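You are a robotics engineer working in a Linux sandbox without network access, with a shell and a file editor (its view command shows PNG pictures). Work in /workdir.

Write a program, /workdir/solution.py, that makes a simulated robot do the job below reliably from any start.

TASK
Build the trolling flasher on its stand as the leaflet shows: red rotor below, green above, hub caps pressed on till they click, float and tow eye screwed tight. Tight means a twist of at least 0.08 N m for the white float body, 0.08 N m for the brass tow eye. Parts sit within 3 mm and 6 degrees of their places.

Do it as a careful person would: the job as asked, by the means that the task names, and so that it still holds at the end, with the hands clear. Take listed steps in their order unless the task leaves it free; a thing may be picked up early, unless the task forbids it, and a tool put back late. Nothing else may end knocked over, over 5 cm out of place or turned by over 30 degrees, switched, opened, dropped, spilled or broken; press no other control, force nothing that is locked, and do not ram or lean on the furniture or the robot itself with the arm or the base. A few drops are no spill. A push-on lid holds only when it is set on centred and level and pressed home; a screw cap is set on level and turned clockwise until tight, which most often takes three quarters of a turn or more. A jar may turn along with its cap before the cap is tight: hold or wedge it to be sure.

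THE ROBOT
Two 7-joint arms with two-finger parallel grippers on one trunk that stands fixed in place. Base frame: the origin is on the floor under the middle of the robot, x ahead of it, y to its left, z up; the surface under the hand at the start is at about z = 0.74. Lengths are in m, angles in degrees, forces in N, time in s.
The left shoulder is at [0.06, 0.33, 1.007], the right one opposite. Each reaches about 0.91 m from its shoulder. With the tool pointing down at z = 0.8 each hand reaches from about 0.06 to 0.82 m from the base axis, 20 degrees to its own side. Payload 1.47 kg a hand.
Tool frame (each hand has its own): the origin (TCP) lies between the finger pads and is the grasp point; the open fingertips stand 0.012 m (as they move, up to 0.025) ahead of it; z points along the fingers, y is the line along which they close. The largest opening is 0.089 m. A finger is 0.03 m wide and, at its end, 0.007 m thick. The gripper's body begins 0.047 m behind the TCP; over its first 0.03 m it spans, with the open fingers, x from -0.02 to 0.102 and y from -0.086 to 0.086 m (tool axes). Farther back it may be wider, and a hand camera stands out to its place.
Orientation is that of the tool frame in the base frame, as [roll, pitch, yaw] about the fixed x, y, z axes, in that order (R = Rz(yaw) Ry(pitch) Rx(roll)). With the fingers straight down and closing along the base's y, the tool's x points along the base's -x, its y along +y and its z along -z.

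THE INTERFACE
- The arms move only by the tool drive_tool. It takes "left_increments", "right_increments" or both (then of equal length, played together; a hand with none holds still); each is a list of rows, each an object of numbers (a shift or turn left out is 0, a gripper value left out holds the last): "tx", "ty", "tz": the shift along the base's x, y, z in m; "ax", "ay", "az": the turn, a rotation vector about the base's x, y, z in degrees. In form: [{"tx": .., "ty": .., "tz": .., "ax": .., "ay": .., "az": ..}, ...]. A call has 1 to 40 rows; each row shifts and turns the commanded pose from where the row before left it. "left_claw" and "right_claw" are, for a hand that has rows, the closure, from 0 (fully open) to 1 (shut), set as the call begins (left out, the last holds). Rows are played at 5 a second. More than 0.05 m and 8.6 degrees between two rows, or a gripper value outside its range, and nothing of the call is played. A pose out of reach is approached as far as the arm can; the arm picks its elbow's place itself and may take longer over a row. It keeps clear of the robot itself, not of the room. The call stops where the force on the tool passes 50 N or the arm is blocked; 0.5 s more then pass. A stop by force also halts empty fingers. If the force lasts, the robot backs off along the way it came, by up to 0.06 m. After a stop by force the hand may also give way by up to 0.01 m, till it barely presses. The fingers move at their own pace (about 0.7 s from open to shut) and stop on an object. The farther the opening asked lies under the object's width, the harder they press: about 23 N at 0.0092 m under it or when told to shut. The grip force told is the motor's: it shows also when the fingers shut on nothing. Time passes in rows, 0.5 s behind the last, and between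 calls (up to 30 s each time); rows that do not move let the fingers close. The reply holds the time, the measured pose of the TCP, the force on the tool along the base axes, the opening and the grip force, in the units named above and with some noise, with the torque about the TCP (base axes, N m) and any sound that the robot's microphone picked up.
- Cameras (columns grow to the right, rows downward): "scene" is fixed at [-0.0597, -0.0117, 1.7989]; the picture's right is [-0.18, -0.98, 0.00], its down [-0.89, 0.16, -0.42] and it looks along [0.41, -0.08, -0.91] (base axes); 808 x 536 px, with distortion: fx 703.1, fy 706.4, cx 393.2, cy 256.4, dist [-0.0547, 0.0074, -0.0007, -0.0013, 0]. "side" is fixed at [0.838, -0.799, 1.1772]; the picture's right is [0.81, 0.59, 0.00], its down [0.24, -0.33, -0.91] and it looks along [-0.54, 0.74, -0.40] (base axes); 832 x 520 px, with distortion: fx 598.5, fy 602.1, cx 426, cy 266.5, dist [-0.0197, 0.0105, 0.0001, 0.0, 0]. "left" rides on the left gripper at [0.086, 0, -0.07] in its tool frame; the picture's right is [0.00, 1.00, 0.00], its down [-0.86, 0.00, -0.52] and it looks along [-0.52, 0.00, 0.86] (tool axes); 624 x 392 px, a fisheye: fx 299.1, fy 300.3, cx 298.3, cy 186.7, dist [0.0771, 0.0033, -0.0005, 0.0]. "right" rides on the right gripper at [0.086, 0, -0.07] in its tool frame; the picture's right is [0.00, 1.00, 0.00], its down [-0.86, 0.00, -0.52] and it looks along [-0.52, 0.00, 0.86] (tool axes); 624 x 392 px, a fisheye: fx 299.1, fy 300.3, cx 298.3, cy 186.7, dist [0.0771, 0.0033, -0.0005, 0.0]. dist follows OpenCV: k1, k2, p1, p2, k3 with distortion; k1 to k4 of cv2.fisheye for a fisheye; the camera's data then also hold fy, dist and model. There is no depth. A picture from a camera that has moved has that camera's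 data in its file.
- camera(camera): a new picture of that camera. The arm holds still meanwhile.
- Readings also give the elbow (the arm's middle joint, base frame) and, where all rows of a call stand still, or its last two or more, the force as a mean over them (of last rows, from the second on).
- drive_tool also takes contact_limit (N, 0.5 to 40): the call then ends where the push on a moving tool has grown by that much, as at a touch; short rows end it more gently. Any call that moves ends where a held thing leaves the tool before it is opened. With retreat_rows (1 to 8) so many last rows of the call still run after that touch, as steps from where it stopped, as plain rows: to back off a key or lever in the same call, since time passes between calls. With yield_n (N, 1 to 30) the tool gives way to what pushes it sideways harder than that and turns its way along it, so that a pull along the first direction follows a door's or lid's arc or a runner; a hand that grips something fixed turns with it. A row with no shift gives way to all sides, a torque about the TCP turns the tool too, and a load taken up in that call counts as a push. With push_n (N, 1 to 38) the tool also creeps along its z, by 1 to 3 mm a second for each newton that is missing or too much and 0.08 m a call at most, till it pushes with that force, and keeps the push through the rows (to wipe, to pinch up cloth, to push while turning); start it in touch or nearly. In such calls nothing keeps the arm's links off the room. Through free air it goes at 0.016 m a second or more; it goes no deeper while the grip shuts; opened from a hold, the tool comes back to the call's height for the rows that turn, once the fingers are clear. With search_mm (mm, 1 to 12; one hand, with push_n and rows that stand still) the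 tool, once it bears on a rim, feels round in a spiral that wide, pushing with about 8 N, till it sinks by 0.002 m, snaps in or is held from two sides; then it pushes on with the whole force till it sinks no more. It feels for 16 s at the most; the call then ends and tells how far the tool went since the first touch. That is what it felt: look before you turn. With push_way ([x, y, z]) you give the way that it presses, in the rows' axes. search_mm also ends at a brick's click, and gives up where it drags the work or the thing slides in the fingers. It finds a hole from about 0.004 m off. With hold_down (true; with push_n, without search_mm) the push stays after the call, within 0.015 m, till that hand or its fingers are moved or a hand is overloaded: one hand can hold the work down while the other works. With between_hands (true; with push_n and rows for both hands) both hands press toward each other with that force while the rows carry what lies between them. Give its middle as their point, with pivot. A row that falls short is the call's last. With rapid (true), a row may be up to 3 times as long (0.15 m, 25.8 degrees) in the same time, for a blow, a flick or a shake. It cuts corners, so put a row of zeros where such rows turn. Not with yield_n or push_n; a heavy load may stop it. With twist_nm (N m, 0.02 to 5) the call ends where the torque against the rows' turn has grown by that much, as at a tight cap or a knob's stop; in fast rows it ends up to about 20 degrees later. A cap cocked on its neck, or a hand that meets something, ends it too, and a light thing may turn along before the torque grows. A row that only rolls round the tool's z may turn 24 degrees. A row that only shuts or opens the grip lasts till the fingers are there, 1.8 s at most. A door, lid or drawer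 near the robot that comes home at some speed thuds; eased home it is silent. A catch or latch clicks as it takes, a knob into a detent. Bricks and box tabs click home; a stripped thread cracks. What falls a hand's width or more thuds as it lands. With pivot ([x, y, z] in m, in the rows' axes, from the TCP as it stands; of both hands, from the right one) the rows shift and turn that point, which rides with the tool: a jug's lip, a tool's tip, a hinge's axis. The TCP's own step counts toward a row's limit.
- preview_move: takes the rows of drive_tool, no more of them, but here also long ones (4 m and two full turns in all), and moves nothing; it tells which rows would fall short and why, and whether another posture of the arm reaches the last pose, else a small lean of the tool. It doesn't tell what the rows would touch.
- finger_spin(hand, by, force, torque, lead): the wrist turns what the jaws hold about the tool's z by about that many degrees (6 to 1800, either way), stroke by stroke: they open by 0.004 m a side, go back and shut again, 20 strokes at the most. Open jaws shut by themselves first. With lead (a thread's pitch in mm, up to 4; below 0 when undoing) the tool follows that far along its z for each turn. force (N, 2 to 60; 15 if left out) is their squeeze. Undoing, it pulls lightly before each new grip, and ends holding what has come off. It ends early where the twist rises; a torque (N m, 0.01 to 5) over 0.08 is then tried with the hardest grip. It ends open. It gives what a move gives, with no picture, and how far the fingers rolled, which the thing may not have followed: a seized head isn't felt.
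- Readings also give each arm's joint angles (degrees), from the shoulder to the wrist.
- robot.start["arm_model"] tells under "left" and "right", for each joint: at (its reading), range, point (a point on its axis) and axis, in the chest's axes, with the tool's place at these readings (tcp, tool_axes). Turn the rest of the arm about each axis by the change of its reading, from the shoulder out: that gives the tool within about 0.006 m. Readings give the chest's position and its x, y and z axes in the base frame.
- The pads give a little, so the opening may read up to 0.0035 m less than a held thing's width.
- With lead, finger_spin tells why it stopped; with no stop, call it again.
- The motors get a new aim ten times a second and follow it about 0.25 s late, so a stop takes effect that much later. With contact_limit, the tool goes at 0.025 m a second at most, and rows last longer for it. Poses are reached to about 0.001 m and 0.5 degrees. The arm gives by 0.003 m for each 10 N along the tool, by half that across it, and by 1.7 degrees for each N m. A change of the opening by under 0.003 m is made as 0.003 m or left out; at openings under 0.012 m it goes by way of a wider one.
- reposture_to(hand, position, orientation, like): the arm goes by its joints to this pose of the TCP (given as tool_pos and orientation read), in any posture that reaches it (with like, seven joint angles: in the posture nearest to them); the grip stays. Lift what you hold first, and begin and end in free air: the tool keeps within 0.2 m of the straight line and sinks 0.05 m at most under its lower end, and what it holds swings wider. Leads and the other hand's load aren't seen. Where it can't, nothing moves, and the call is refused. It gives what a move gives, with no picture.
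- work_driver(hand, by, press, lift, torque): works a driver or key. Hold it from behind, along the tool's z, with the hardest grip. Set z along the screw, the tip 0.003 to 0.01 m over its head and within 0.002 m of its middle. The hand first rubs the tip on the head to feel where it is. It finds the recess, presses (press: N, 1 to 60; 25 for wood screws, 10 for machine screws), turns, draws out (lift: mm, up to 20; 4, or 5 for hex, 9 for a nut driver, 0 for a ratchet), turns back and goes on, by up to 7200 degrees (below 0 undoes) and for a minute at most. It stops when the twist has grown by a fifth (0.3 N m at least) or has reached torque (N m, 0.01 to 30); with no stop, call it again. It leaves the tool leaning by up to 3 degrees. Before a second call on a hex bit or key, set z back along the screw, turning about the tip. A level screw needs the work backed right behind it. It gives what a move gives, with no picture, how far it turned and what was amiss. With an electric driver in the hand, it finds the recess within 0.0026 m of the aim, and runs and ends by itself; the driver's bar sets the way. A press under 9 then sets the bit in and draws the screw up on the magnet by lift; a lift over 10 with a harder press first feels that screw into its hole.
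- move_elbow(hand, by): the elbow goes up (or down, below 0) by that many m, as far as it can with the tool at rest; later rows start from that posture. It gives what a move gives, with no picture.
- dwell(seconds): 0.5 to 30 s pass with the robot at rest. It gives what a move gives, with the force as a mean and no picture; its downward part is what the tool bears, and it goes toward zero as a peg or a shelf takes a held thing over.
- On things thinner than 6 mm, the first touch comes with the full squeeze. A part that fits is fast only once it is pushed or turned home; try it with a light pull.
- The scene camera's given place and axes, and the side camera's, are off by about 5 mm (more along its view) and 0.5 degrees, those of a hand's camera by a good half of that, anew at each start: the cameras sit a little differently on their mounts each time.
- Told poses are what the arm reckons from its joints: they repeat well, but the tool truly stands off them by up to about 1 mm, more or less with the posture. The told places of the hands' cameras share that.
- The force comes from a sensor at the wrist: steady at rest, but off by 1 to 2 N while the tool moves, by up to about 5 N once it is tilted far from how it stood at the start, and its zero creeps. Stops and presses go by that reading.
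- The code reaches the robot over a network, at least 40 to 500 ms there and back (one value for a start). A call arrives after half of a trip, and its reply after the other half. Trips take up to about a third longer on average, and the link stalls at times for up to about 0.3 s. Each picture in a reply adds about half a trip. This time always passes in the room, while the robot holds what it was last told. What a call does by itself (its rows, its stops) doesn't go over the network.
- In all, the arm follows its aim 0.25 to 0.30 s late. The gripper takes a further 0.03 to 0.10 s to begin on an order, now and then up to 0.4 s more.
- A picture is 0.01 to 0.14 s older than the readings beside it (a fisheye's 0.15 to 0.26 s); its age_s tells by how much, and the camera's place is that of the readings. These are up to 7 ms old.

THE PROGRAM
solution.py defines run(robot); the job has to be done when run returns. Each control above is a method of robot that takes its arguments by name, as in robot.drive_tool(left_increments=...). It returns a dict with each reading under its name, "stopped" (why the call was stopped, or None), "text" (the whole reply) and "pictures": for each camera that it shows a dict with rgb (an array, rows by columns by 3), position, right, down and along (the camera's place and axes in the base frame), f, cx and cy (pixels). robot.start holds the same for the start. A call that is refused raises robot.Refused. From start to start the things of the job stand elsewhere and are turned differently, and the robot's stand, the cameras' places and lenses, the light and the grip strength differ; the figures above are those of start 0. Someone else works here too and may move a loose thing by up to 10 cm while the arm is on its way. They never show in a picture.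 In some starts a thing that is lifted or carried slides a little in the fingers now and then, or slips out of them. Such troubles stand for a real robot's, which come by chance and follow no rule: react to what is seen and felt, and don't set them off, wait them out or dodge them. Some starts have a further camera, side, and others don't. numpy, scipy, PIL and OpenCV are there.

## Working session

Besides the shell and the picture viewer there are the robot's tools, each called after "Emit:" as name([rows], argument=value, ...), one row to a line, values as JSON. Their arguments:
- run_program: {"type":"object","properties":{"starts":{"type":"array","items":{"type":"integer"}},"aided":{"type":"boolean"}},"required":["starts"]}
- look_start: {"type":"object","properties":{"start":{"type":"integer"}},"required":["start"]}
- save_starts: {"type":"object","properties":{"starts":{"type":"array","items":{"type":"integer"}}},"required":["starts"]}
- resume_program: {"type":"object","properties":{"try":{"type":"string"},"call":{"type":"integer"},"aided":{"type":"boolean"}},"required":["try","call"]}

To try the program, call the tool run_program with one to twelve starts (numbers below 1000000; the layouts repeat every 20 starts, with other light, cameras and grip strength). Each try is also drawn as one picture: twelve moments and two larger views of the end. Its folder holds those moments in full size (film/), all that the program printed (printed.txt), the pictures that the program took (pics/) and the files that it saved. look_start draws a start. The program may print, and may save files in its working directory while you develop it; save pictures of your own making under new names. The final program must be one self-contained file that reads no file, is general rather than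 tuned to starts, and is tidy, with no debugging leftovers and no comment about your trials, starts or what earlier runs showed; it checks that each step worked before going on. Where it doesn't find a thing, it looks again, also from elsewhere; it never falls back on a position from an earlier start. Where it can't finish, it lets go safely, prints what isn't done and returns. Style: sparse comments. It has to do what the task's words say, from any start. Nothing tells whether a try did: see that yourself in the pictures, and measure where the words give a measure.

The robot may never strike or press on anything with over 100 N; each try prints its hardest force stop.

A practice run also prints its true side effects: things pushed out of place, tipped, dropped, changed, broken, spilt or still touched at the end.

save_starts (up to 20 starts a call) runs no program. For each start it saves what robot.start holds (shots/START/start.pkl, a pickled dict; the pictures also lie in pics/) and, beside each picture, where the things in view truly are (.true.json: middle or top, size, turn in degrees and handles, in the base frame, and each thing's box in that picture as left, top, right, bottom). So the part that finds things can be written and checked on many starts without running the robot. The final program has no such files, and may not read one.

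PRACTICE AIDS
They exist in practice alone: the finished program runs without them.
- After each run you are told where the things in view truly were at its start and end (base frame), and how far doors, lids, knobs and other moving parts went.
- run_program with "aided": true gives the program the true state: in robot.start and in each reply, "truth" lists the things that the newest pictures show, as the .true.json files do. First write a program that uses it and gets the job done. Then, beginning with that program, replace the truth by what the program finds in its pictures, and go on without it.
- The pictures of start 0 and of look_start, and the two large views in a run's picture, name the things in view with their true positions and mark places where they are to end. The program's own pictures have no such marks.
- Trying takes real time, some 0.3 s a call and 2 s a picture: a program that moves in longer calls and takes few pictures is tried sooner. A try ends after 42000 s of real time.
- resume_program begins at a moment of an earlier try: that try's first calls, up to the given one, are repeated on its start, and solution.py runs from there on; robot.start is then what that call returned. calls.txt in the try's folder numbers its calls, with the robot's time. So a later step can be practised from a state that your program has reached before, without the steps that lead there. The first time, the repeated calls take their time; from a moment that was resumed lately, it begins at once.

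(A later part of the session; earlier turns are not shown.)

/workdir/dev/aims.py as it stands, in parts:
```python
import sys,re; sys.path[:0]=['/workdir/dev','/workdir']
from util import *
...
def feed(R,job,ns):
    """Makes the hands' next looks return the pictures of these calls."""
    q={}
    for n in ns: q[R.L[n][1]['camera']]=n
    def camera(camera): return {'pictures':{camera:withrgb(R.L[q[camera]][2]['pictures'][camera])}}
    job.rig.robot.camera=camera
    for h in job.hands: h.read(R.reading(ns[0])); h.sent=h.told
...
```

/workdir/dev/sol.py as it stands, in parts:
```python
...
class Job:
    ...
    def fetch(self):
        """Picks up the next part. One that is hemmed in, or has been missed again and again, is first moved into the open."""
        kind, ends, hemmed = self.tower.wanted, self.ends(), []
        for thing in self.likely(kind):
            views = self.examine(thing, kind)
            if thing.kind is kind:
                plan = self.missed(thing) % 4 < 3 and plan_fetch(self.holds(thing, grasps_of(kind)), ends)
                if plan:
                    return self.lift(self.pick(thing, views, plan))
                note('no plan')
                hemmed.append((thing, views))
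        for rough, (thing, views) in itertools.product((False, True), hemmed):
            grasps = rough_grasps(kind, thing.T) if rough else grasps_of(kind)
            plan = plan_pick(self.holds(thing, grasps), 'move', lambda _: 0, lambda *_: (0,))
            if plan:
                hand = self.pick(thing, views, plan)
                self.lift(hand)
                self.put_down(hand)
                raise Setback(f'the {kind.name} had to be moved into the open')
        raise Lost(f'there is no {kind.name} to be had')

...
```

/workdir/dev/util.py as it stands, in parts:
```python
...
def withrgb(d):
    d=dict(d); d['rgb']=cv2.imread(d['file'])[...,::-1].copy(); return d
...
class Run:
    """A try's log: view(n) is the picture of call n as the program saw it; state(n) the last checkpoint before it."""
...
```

View /workdir/runs/021_start133/film.png

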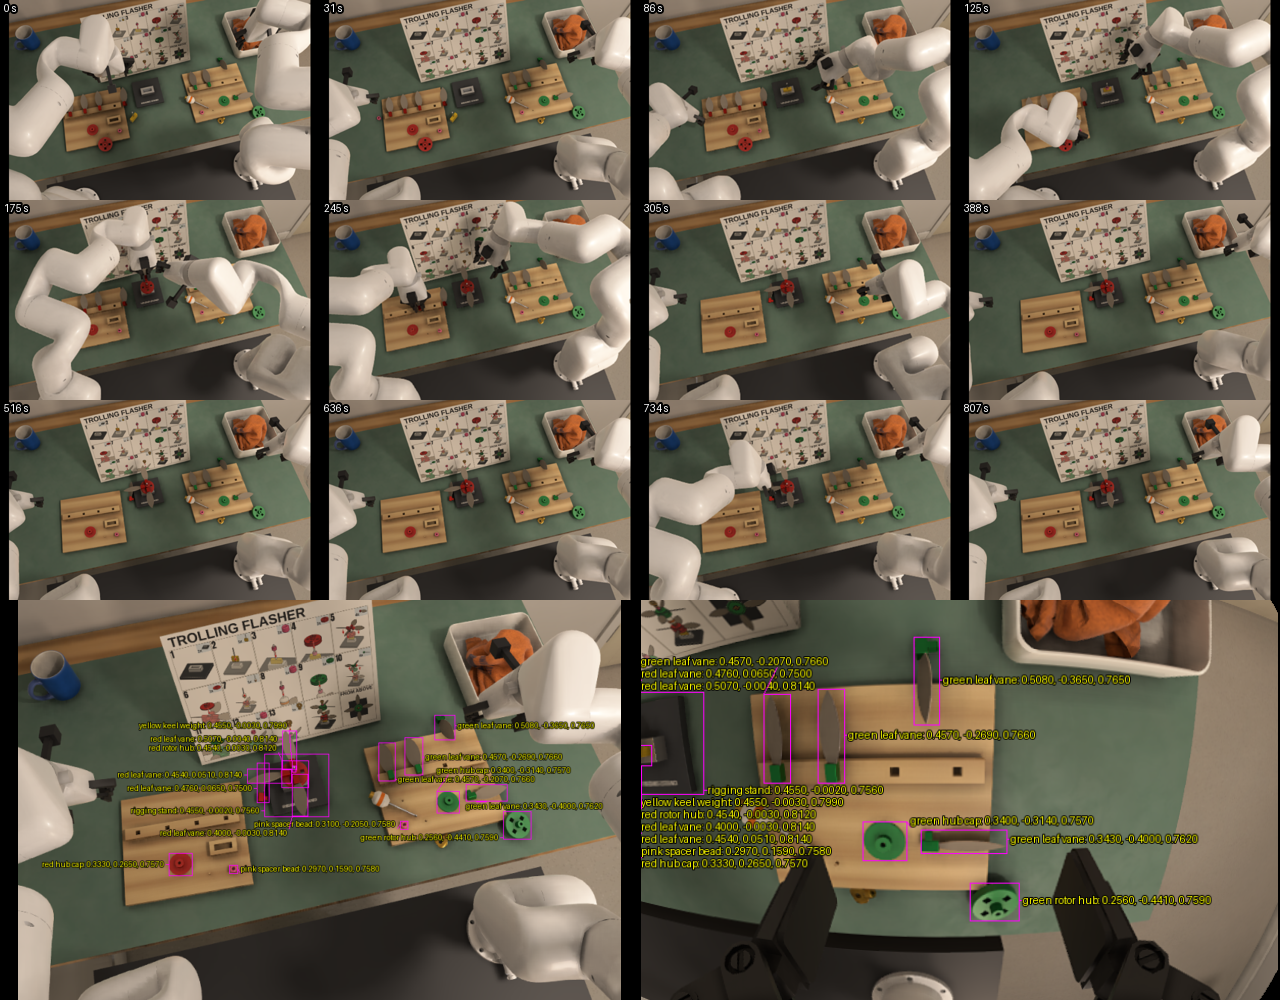

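```bash
cd /workdir; awk -F'[][ ]' '$2>=28 && $2<=300' runs/021_start133/notes.txt | cut -c1-230 | grep -E "step|examined|plan|SETBACK|survey|shut|at grasp|last look|stopped"
```

```text
[30 t30 c28] survey [ 0.46 -0. ] 90.4 [('red hub', [269, 211, 758], 22, 2462), ('red cap', [341, 254, 754], 0, 1898), ('red vane', [422, 271, 768], 1, 1325), ('red vane', [422, 209, 767], 1, 1315), ('red vane', [422, 333, 767], 1,
[30 t30 c28] ======== step 0 keel []
[35 t60 c29] examined keel flat 862.06 moved [-0.32 -0.13 0.01] tilt 0.14 0.22 0.85 0.47
[35 t60 c30] plan 0.31 left width 12 q 0.31 lean 0.22 set model
[38 t64 c30] last look [ 0.42 -0.1 0.48] 0.08 0.8 0.8
[40 t68 c30] at grasp [-0.15 -0.33 0.31] [-0.2 0. 0.3] gape 4.5
[41 t69 c30] shut 12.2 of 12 [0. 0. 0.6] 28.2
[42 t70 c30] ======== step 0 keel ['left']
[53 t82 c31] ======== step 1 bead []
[58 t88 c32] examined bead flat 326.72 moved [-0.05 0.11 0.21] tilt 0.01 0.01 0.99 0.36
[58 t88 c33] plan 1.85 left width 14.8 q 1.44 lean 0.01 set model
[60 t91 c33] last look [-0.67 -0.17 0.27] 0.01 1.0 0.58
[62 t96 c34] at grasp [-0.08 -0.15 0.45] [-0.1 -0.1 0. ] gape 4.5
[63 t96 c34] shut 14.8 of 14.8 [-0.2 0. 0.1] 28.2
[64 t97 c34] ======== step 1 bead ['left']
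[75 t113 c34] ======== step 2 red hub []
[81 t120 c36] examined red hub free 2584.98 moved [-0.65 0.17 0.2 ] tilt 21.83 22.01 0.97 0.61
[81 t120 c37] plan 2.11 left width 56 q 1.3 lean 13.34 set model
[84 t126 c37] last look [ 0.88 -0.5 -0.26] 0.11 0.99 0.82
[86 t130 c37] at grasp [-0.4 -0.37 -0.14] [-0.1 -0.1 0. ] gape 4.5
[87 t131 c37] shut 56.6 of 56 [ 0. -0.2 0.3] 27.8
[88 t132 c37] ======== step 2 red hub ['left']
[100 t150 c38] ======== step 3 red vane []
[107 t160 c40] examined red vane seated 860.17 moved [ 0.05 -0.36 1.02] tilt 0.86 0.24 0.94 0.48
[107 t160 c40] plan 2.08 left width 12 q 1.1 lean 19.85 set model
[109 t164 c40] last look [-0.4 0.31 0.46] 0.22 0.98 0.71
[111 t167 c40] at grasp [-0.5 0.71 0.46] [0.1 0.2 0.2] gape 4.5
[112 t168 c40] shut 12.5 of 12 [0.1 0.1 0.2] 27.9
[113 t169 c40] ======== step 3 red vane ['left']
[125 t187 c41] ======== step 4 red vane []
[132 t197 c43] examined red vane free 1202.24 moved [-0.52 0.4 -0.69] tilt 27.12 28.5 0.97 0.58
[132 t197 c43] no plan
[137 t203 c44] examined red vane free 1049.01 moved [-0.67 1.75 0.55] tilt 0.56 0.98 0.91 0.13
[137 t203 c44] plan 2.14 left width 12 q 1.1 lean 19.67 set model
[139 t206 c44] last look [-0.03 -0.98 -0.04] 0.23 0.97 0.71
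[141 t210 c44] at grasp [ 0.51 1. -0.79] [0.1 0.3 0.3] gape 4.5
[142 t211 c44] shut 12.5 of 12 [-0.1 0. 0.4] 27.0
[143 t212 c44] ======== step 4 red vane ['left']
[154 t226 c45] ======== step 5 red vane []
[161 t236 c47] examined red vane seated 1383.5 moved [0.33 1.42 0.65] tilt 0.83 1.07 0.98 0.66
[161 t236 c47] plan 2.33 left width 12 q 1.1 lean 20.21 set model
[164 t240 c47] last look [-1.65 -0.85 0.38] 1.53 0.97 0.71
[166 t245 c47] at grasp [-0.65 -0.19 -0.33] [ 0. -0.1 -0.1] gape 4.5
[167 t246 c47] shut 12.2 of 12 [-0.2 -0.1 0.5] 27.7
[168 t247 c47] ======== step 5 red vane ['left']
[179 t258 c48] ======== step 6 red vane []
[185 t268 c49] examined red vane free 1216.96 moved [ 0.51 -0.07 0.24] tilt 28.5 29.26 0.97 0.73
[185 t268 c49] no plan
[185 t268 c50] plan 6.07 left width 37.68 q 5.26 lean 0.0 move rough
[187 t272 c50] last look [-0.55 -0.16 -0.37] 0.39 0.94 0.83
[189 t277 c50] at grasp [-0.23 -0.09 0.69] [-0.1 0.3 0.2] gape 4.5
[190 t278 c50] shut 0.0 of 37.68 [ 0. 0.3 -0.4] 21.1
[192 t281 c50] SETBACK Lost the fingers missed the red vane
[220 t309 c68] survey [ 0.45 -0. ] 90.4 [('red cap', [334, 266, 754], 0, 1880), ('red vane', [435, 80, 749], 73, 915), ('green hub', [257, -441, 754], 14, 2649), ('green cap', [340, -314, 754], 0, 1944), ('green vane', [541, -360,
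[220 t309 c68] ======== step 6 red vane []
[225 t334 c69] examined red vane free 1046.44 moved [-0.24 0.68 -0.53] tilt 72.95 73.3 0.91 0.47
[225 t334 c70] no plan
[225 t334 c77] plan 5.1 right width 20.56 q 3.74 lean 0.0 move rough
[230 t350 c78] last look [ 0.89 -0.57 1.17] 0.53 0.88 0.66
[232 t354 c78] at grasp [ 0.1 0.14 -0.12] [-0.7 1.6 0.1] gape 2.5
[233 t356 c78] shut 0.0 of 20.56 [1.9 0.4 6.1] 22.3
[235 t358 c78] SETBACK Lost the fingers missed the red vane
[263 t388 c94] survey [ 0.45 -0. ] 90.4 [('red cap', [334, 265, 754], 0, 1656), ('red vane', [443, 76, 750], 75, 709), ('green cap', [340, -314, 754], 0, 1988), ('green hub', [257, -441, 753], 14, 2429), ('green vane', [541, -360,
[263 t388 c94] ======== step 6 red vane []
[268 t413 c97] examined red vane free 992.58 moved [ 0.29 0.58 -0.73] tilt 74.52 73.99 0.9 0.69
[268 t413 c98] no plan
[268 t413 c109] SETBACK Lost there is no red vane to be had
[293 t450 c127] survey [ 0.45 -0. ] 90.4 [('red cap', [333, 266, 754], 0, 1905), ('red vane', [442, 76, 749], 73, 831), ('green cap', [340, -314, 754], 0, 1835), ('green hub', [257, -441, 754], 14, 2370), ('green vane', [540, -360
[293 t450 c127] ======== step 6 red vane []
[299 t476 c129] examined red vane free 950.09 moved [0.14 0.14 0.25] tilt 73.14 74.29 0.89 0.5
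[299 t476 c130] no plan
[299 t476 c141] SETBACK Lost there is no red vane to be had
```

```bash
cd /workdir; export OMP_NUM_THREADS=1; ls runs/021_start133/pics | awk -F_ '($1>=180 && $1<=190)||($1>=221&&$1<=233)||($1>=264&&$1<=269)' | grep png | tr '\n' ' '; cat dev/mont.py | cut -c1-200
```

```text
180_right.png 185_left.png 188_left.png 226_left.png 230_left.png 232_left.png 264_right.png import sys,glob,cv2,numpy as np,re
# mont.py RUN PATTERN [lo hi] [cols] -> tmp/m.jpg
run,pat=sys.argv[1:3]; lo,hi=(int(sys.argv[3]),int(sys.argv[4])) if len(sys.argv)>4 else (0,9999); W=int(sys.argv[5]) if len(sys.argv)>5 else 1440
F=[f for f in sorted(glob.glob(f'/workdir/runs/{run}/show_*.jpg')) if re.search(pat,f.split('/')[-1]) and lo<=int(f.split('show_')[1][:4])<=hi]
rows=[[]]
for f in F:
    im=cv2.imread(f)
    if rows[-1] and sum(i.shape[1] for i in rows[-1])+im.shape[1]>W: rows.append([])
    rows[-1].append(im)
w=max(sum(i.shape[1] for i in r) for r in rows); out=[]
for r in rows:
    h=max(i.shape[0] for i in r); x=np.hstack([np.pad(i,((0,h-i.shape[0]),(0,0),(0,0))) for i in r]); out.append(np.pad(x,((0,0),(0,w-x.shape[1]),(0,0))))
cv2.imwrite('/workdir/tmp/m.jpg',np.vstack(out),[cv2.IMWRITE_JPEG_QUALITY,92]); print(len(F),np.vstack(out).shape)
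```

```bash
cd /workdir; export OMP_NUM_THREADS=1; cat > tmp/q7.py <<'E'
import sys; sys.path[:0]=['/workdir/dev','/workdir']
from aims import *
R=Run('021_start133'); ims=[]
for n in list(range(183,188))+list(range(223,231))+list(range(266,269)):
    name,a,r,t=R.L[n]
    if name=='camera':
        p=withrgb(r['pictures'][a['camera']]); im=p['rgb'][...,::-1].copy(); cv2.putText(im,f"{n} {a['camera']}",(5,20),0,0.7,(0,255,255),2); ims.append(im)
print(len(ims))
ims+=[ims[0]*0]*(-len(ims)%2)
cv2.imwrite('/workdir/tmp/m.jpg',np.vstack([np.hstack(ims[i:i+2]) for i in range(0,len(ims),2)]))
E
python tmp/q7.py
```

```text
5
```

View /workdir/tmp/m.jpg

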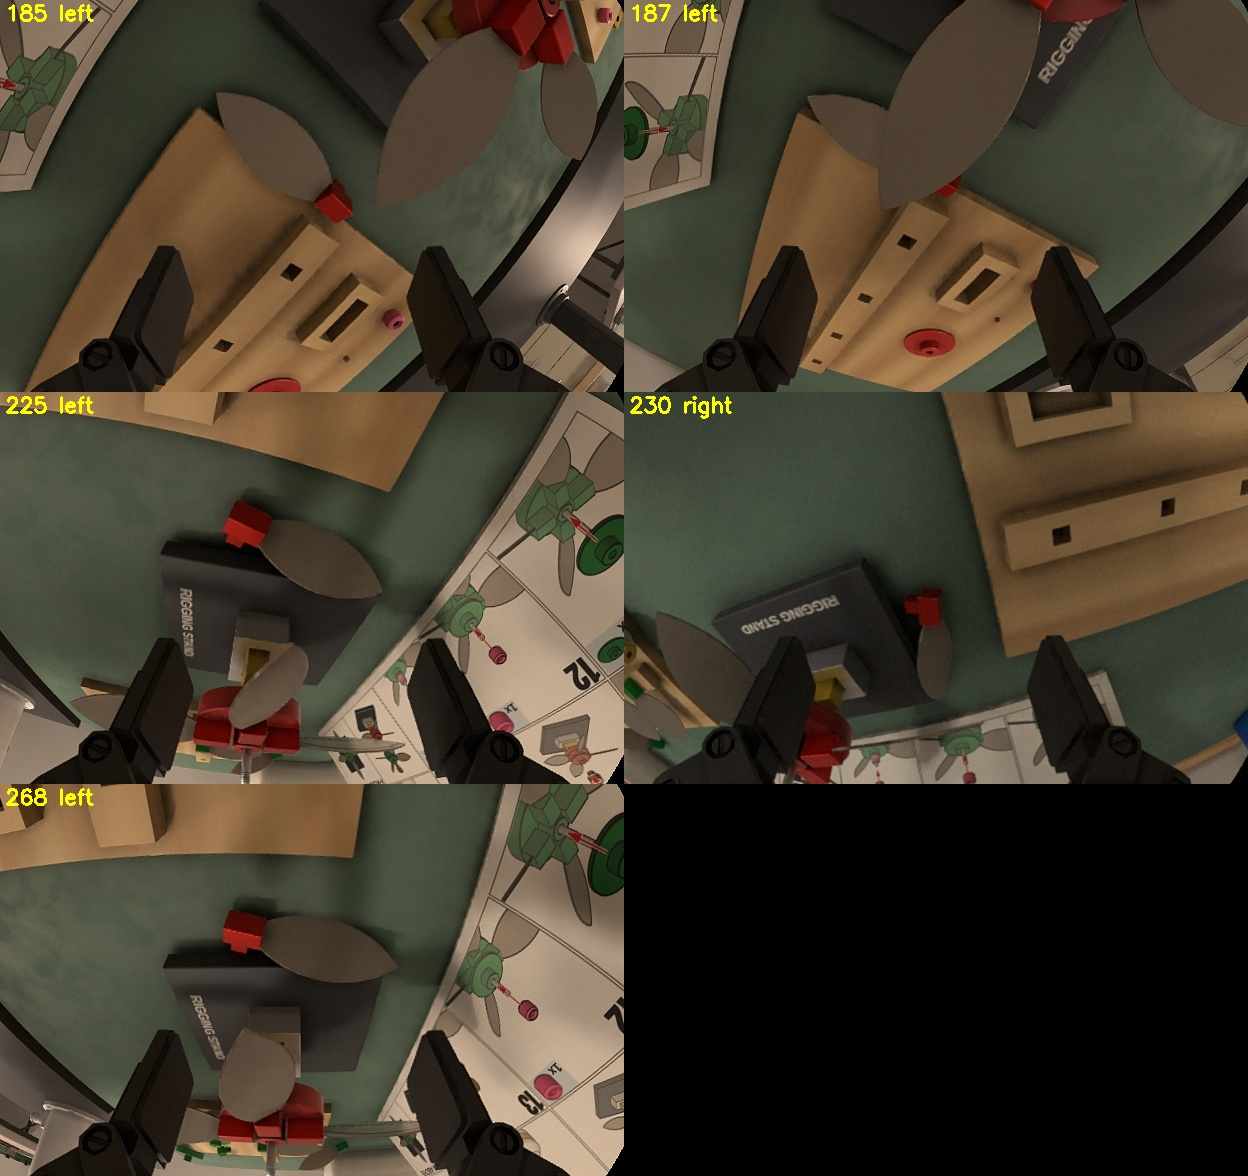

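```bash
cd /workdir; for d in runs/01[3-9]_* runs/021_*; do awk -v d=${d#runs/} '/examined/{k=$5" "$6" "$7} /\] plan .* move /{p=$0; sub(/.*\] /,"",p); n=1; next} n&&/\] shut/{s=$5} n&&/SETBACK/{t=$0; sub(/.*SETBACK [A-Za-z]* /,"",t); print d, k, "|", p, "| shut", s, "|", t; n=0; s=""}' $d/notes.txt; done | sed 's/had to be moved into the open/OK/' | cut -c1-190
```

```text
013_start5 green vane free | plan 1.78 right width 22.64 q 1.34 lean 0.0 move rough | shut 22.3 | the green vane OK
013_start5 eye free 472.3 | plan 0.7 right width 4.0 q 0.69 lean 4.98 move model | shut 4.1 | the eye OK
013_start8 green vane free | plan 1.49 right width 23.87 q 1.49 lean 0.0 move rough | shut 12.9 | the green vane slipped out of the fingers
014_start101 eye free 524.37 | plan 3.3 right width 29.7 q 2.7 lean 13.42 move model | shut 31.2 | the eye OK
014_start108 green vane free | plan 1.49 right width 23.05 q 1.49 lean 0.0 move rough | shut 23.2 | the green vane OK
015_start100 eye flat 698.75 | plan 2.08 right width 26.1 q 1.41 lean 0.0 move rough | shut 26.8 | the eye OK
015_start104 red vane free | plan 1.17 left width 23.54 q 1.17 lean 0.0 move rough | shut 0.0 | the fingers missed the red vane
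015_start107 red vane free | plan 4.68 left width 18.92 q 3.62 lean 0.0 move rough | shut 18.5 | the red vane OK
015_start113 red vane free | plan 6.0 left width 37.7 q 4.98 lean 0.0 move rough | shut 28.1 | the red vane slipped out of the fingers
015_start113 red vane free | plan 2.0 left width 19.78 q 1.11 lean 0.0 move rough | shut 19.2 | the red vane OK
015_start113 eye flat 661.45 | plan 3.93 left width 32.5 q 1.6 lean 0.0 move rough | shut 8.4 | the eye OK
015_start119 green vane free | plan 3.54 right width 14.93 q 2.15 lean 0.0 move rough | shut 12.1 | the green vane OK
015_start119 green vane free | plan 2.78 right width 23.78 q 2.46 lean 0.0 move rough | shut 24.8 | the green vane OK
016_start103 eye flat 642.07 | plan 2.78 right width 26.0 q 2.54 lean 2.4 move model | shut 25.6 | the eye OK
016_start105 green vane free | plan 1.8 right width 22.59 q 1.47 lean 0.0 move rough | shut 22.1 | the green vane OK
016_start105 green vane free | plan 3.24 right width 8 q 2.73 lean 4.26 move model | shut 8.1 | the green vane slipped out of the fingers
017_start114 green vane free | plan 2.98 right width 43.86 q 2.98 lean 0.0 move rough | shut 12.3 | the green vane OK
017_start115 eye flat 600.23 | plan 5.12 right width 26.0 q 2.66 lean 57.72 move model | shut 26.0 | the eye OK
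017_start115 eye free 255.22 | plan 1.18 right width 4.0 q 0.53 lean 38.18 move model | shut  | the eye has been moved
017_start117 red vane free | plan 1.78 left width 22.73 q 1.78 lean 0.0 move rough | shut 23.3 | the red vane slipped out of the fingers
017_start117 red vane free | plan 1.38 left width 22.75 q 1.38 lean 0.0 move rough | shut 23.3 | the red vane OK
017_start117 eye free 519.43 | plan 3.88 right width 29.7 q 2.75 lean 27.57 move model | shut 31.2 | the eye OK
018_start123 eye flat 649.86 | plan 2.73 right width 26.0 q 2.23 lean 2.46 move model | shut 26.1 | the eye OK
018_start127 red vane free | plan 2.46 left width 14.65 q 2.32 lean 0.0 move rough | shut 12.8 | the red vane OK
018_start131 eye free 612.59 | plan 3.28 right width 29.7 q 2.93 lean 12.12 move model | shut 30.7 | the eye OK
018_start132 bead free 179.69 | plan 0.9 left width 16.28 q 0.74 lean 0.0 move rough | shut 18.1 | the bead OK
018_start138 eye free 613.36 | plan 3.36 right width 29.7 q 2.93 lean 12.96 move model | shut 30.7 | the eye OK
019_start121 eye free 508.93 | plan 1.77 right width 32.88 q 1.25 lean 0.0 move rough | shut 33.6 | the eye OK
019_start125 green vane free | plan 1.73 right width 22.59 q 1.58 lean 0.0 move rough | shut 22.3 | the green vane OK
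021_start128 green vane free | plan 1.63 right width 23.86 q 1.63 lean 0.0 move rough | shut 23.9 | the green vane OK
021_start133 red vane free | plan 6.07 left width 37.68 q 5.26 lean 0.0 move rough | shut 0.0 | the fingers missed the red vane
021_start133 red vane free | plan 5.1 right width 20.56 q 3.74 lean 0.0 move rough | shut 0.0 | the fingers missed the red vane
021_start134 green vane free | plan 2.67 right width 18.66 q 2.47 lean 22.0 move rough | shut 19.2 | the green vane OK
```

```bash
cd /workdir; sed -n '/^class Kind/,/^def rough_merit/p' src/c_parts.py src/f_find.py | head -90 | cut -c1-170; sed -n '/^def identify/,/^def /p' src/f_find.py | cut -c1-170
```

```text
class Kind:
    """A sort of part.

    `core` (mm) is the middle of its thickest piece, which has the colour `colour` and looks `girth` mm thick.
    It repeats itself every `spin` degrees about its z (0: round) and lies at rest with one of `ups` upward.
    """

    def __init__(self, name, shape, colour, core, girth, turns, spin, ups):
        self.name, self.shape, self.colour = name, shape, colour
        self.sort = name.split()[-1]
        self.core, self.girth, self.turns, self.spin, self.ups = np.array(core) * MM, girth, turns, spin, ups
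        probes = []
        for c in set(shape.colours):
            skin = shape.skin[shape.skin[:, 6] == c]
            skin = skin[np.lexsort(np.round(skin[:, [0, 3, 4, 5]].T / [[0.001], [0.7], [0.7], [0.7]]))]
            probes.append(skin[np.unique(np.linspace(0, len(skin) - 1, 56).astype(int))])
            probes[-1][:, 7] *= skin[:, 7].sum() / probes[-1][:, 7].sum() / MM ** 2 * (0.5 if c == PALE else 1)
        probes = np.vstack(probes)
        self.probes, self.probe_colours = probes[:, :3] - self.core, probes[:, 6].astype(int)
        self.probe_areas = np.array([np.maximum(probes[:, 3:6] @ sight, 0) * probes[:, 7]
                                     * ~shape.hides(sight, probes[:, :3]) for sight in SIGHTS])
        height = {'vane': 11, 'hub': 11.5, 'cap': 1.5}.get(self.sort)
        self.flip = height and pose(turn(X * 180), Z * height * MM)


class Thing:
    def __init__(self, kind, T, lie='free', merit=0.0):
        self.kind, self.shape, self.T, self.lie, self.merit = kind, kind.shape, T, lie, merit

    @property
    def core(self):
        return apply(self.T, self.kind.core)


VANE_TURNS, DISC_TURNS = orientations(260, 12, along=X), orientations(60, 1)
KINDS = {kind.name: kind for kind in [
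    Kind('keel', KEEL, GOLD, (0, 0, 16), (4, 20), orientations(150, 8, 180), 180, (Z, X, Y)),
    Kind('bead', BEAD, PINK, (0, 0, 6), (3, 10), DISC_TURNS, 0, (Z, X)),
    Kind('float', FLOAT, PALE, (0, 0, 25), (8, 20), orientations(500, 1), 0, (Z,)),
    Kind('eye', EYE, GOLD, (0, 0, 17), (2.4, 16), orientations(80, 6, 180), 180, (Z, unit([0, 0.97, -0.22]))),
    *[kind for name, colour in (('red', RED), ('green', GREEN)) for kind in (
        Kind(name + ' hub', hub_shape(colour), colour, (0, 0, 7), (7, 34), DISC_TURNS, 90, (Z, -Z)),
        Kind(name + ' cap', cap_shape(colour), colour, (0, 0, 2), (7, 28), DISC_TURNS, 0, (Z, -Z)),
        Kind(name + ' vane', vane_shape(colour), colour, (1.5, 0, 4), (3, 13), VANE_TURNS, 360, ()))]]}


def judge(shape, T, views, offsets=None):
    """How well the pictures bear a pose out.

    Gives a merit, the shares of its colours and of its edges that are there, and the edges' part of the merit.
    """
    sums = np.full(4, 1e-6)
    for k, view in enumerate(views):
        S = T if offsets is None else shifted(T, offsets[k])
        uv, colours, area = view.cover(shape, S)
        weight = area * np.where(colours == PALE, 0.5, 1) * np.where(view.free(colours, (uv[:, 1], uv[:, 0])), 1, 0.5)
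        sums[:2] += view.agreement(uv, colours) @ weight, weight.sum()
        line = Outline(view, shape, S)
        if len(line.uv) > 3:
            line.measure(2)
            weight = line.weight * shape.spacing * np.where(line.outer | (line.colour == HOLE), 1, 0.5)
            sums[2:] += (line.strength * np.exp(-(line.offset / 0.9) ** 2)) @ weight, weight.sum()
    agree, area, found, length = sums / len(views)
    return agree + 3 * (found - 0.4 * length), (1 + agree / area) / 2, found / length, found - 0.4 * length


def rough_merit(kind, R, core, views, room=None):
def identify(kinds, core, views, room, known=None, thorough=False):
    """The kind and pose that explain the pictures best near a place."""
    rough, poses = [], [(known.kind, known.T, known.lie)] if known else []
    for kind in kinds:
        found, seated = candidates(kind, core, views, room)
        rough += found
        poses += seated
        for shift in (X, -X, Y, -Y, Z, -Z) if thorough else ():
            rough += candidates(kind, core + 7 * MM * shift, views, room)[0]
    rough.sort(key=lambda r: -r[0])
    rough = [r[1:] for r in rough if r[0] >= rough[0][0] - 0.3 * abs(rough[0][0])]
    poses += [r for r in rough if r[2] == 'free'][:16 if thorough else 4] + [r for r in rough if r[2] == 'flat'][:3]
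    best = max((settle(*p, views, room) for p in poses), key=lambda thing: thing.merit)
    if best.kind.flip is None:
        return best
    return max(best, settle(best.kind, best.T @ best.kind.flip, 'free', views, room), key=lambda thing: thing.merit)


def upside_down(kind, T, views):
```

```bash
cd /workdir && ls && ls src && wc -l src/* && ls tmp | head -80
```

```text
dev
old
pics
runs
shots
solution.py
src
start0
tmp
a_geom.py
b_shape.py
c_parts.py
d_view.py
e_fit.py
f_find.py
g_room.py
h_arm.py
i_hand.py
j_plan.py
k_tower.py
l_job.py
   108 src/a_geom.py
    93 src/b_shape.py
    91 src/c_parts.py
   206 src/d_view.py
    65 src/e_fit.py
   273 src/f_find.py
   136 src/g_room.py
   111 src/h_arm.py
   427 src/i_hand.py
   353 src/j_plan.py
   102 src/k_tower.py
   733 src/l_job.py
  2698 total
a.jpg
a.png
aims_a1.pkl
aims_a2.pkl
aims_b1.pkl
aims_b2.pkl
all_0.txt
all_1.txt
all_plain.txt
all_trouble.txt
b.png
b1.py
b2.py
b3.py
b4.py
ba.py
ba003.pkl
beads0.pkl
beads1.pkl
beadsb0.pkl
beadsb1.pkl
bg.sh
bg2.sh
c.png
c1.py
c2.py
c3.py
c4.py
c5.py
d1.py
d2.py
d3.py
d4.py
d5.py
d6.py
d7.py
e1.py
e2.py
e3.py
e4.py
e5.py
ed.py
f1.py
f2.py
f3.py
f4.py
f5.py
final.py
g1.py
h1.py
h19.py
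held
hem
k1.py
k2.py
k3.py
l1.py
l2.py
leaf.png
leaf.py
load.txt
m.jpg
m.py
m0.png
m1.jpg
m1.txt
m12.png
m16.png
m2.txt
m4.png
m8.png
ma.txt
mb.txt
mc1.py
mc2.py
mc3.py
mc_a.txt
mc_b.txt
mc_c.txt
mo_a.txt
```

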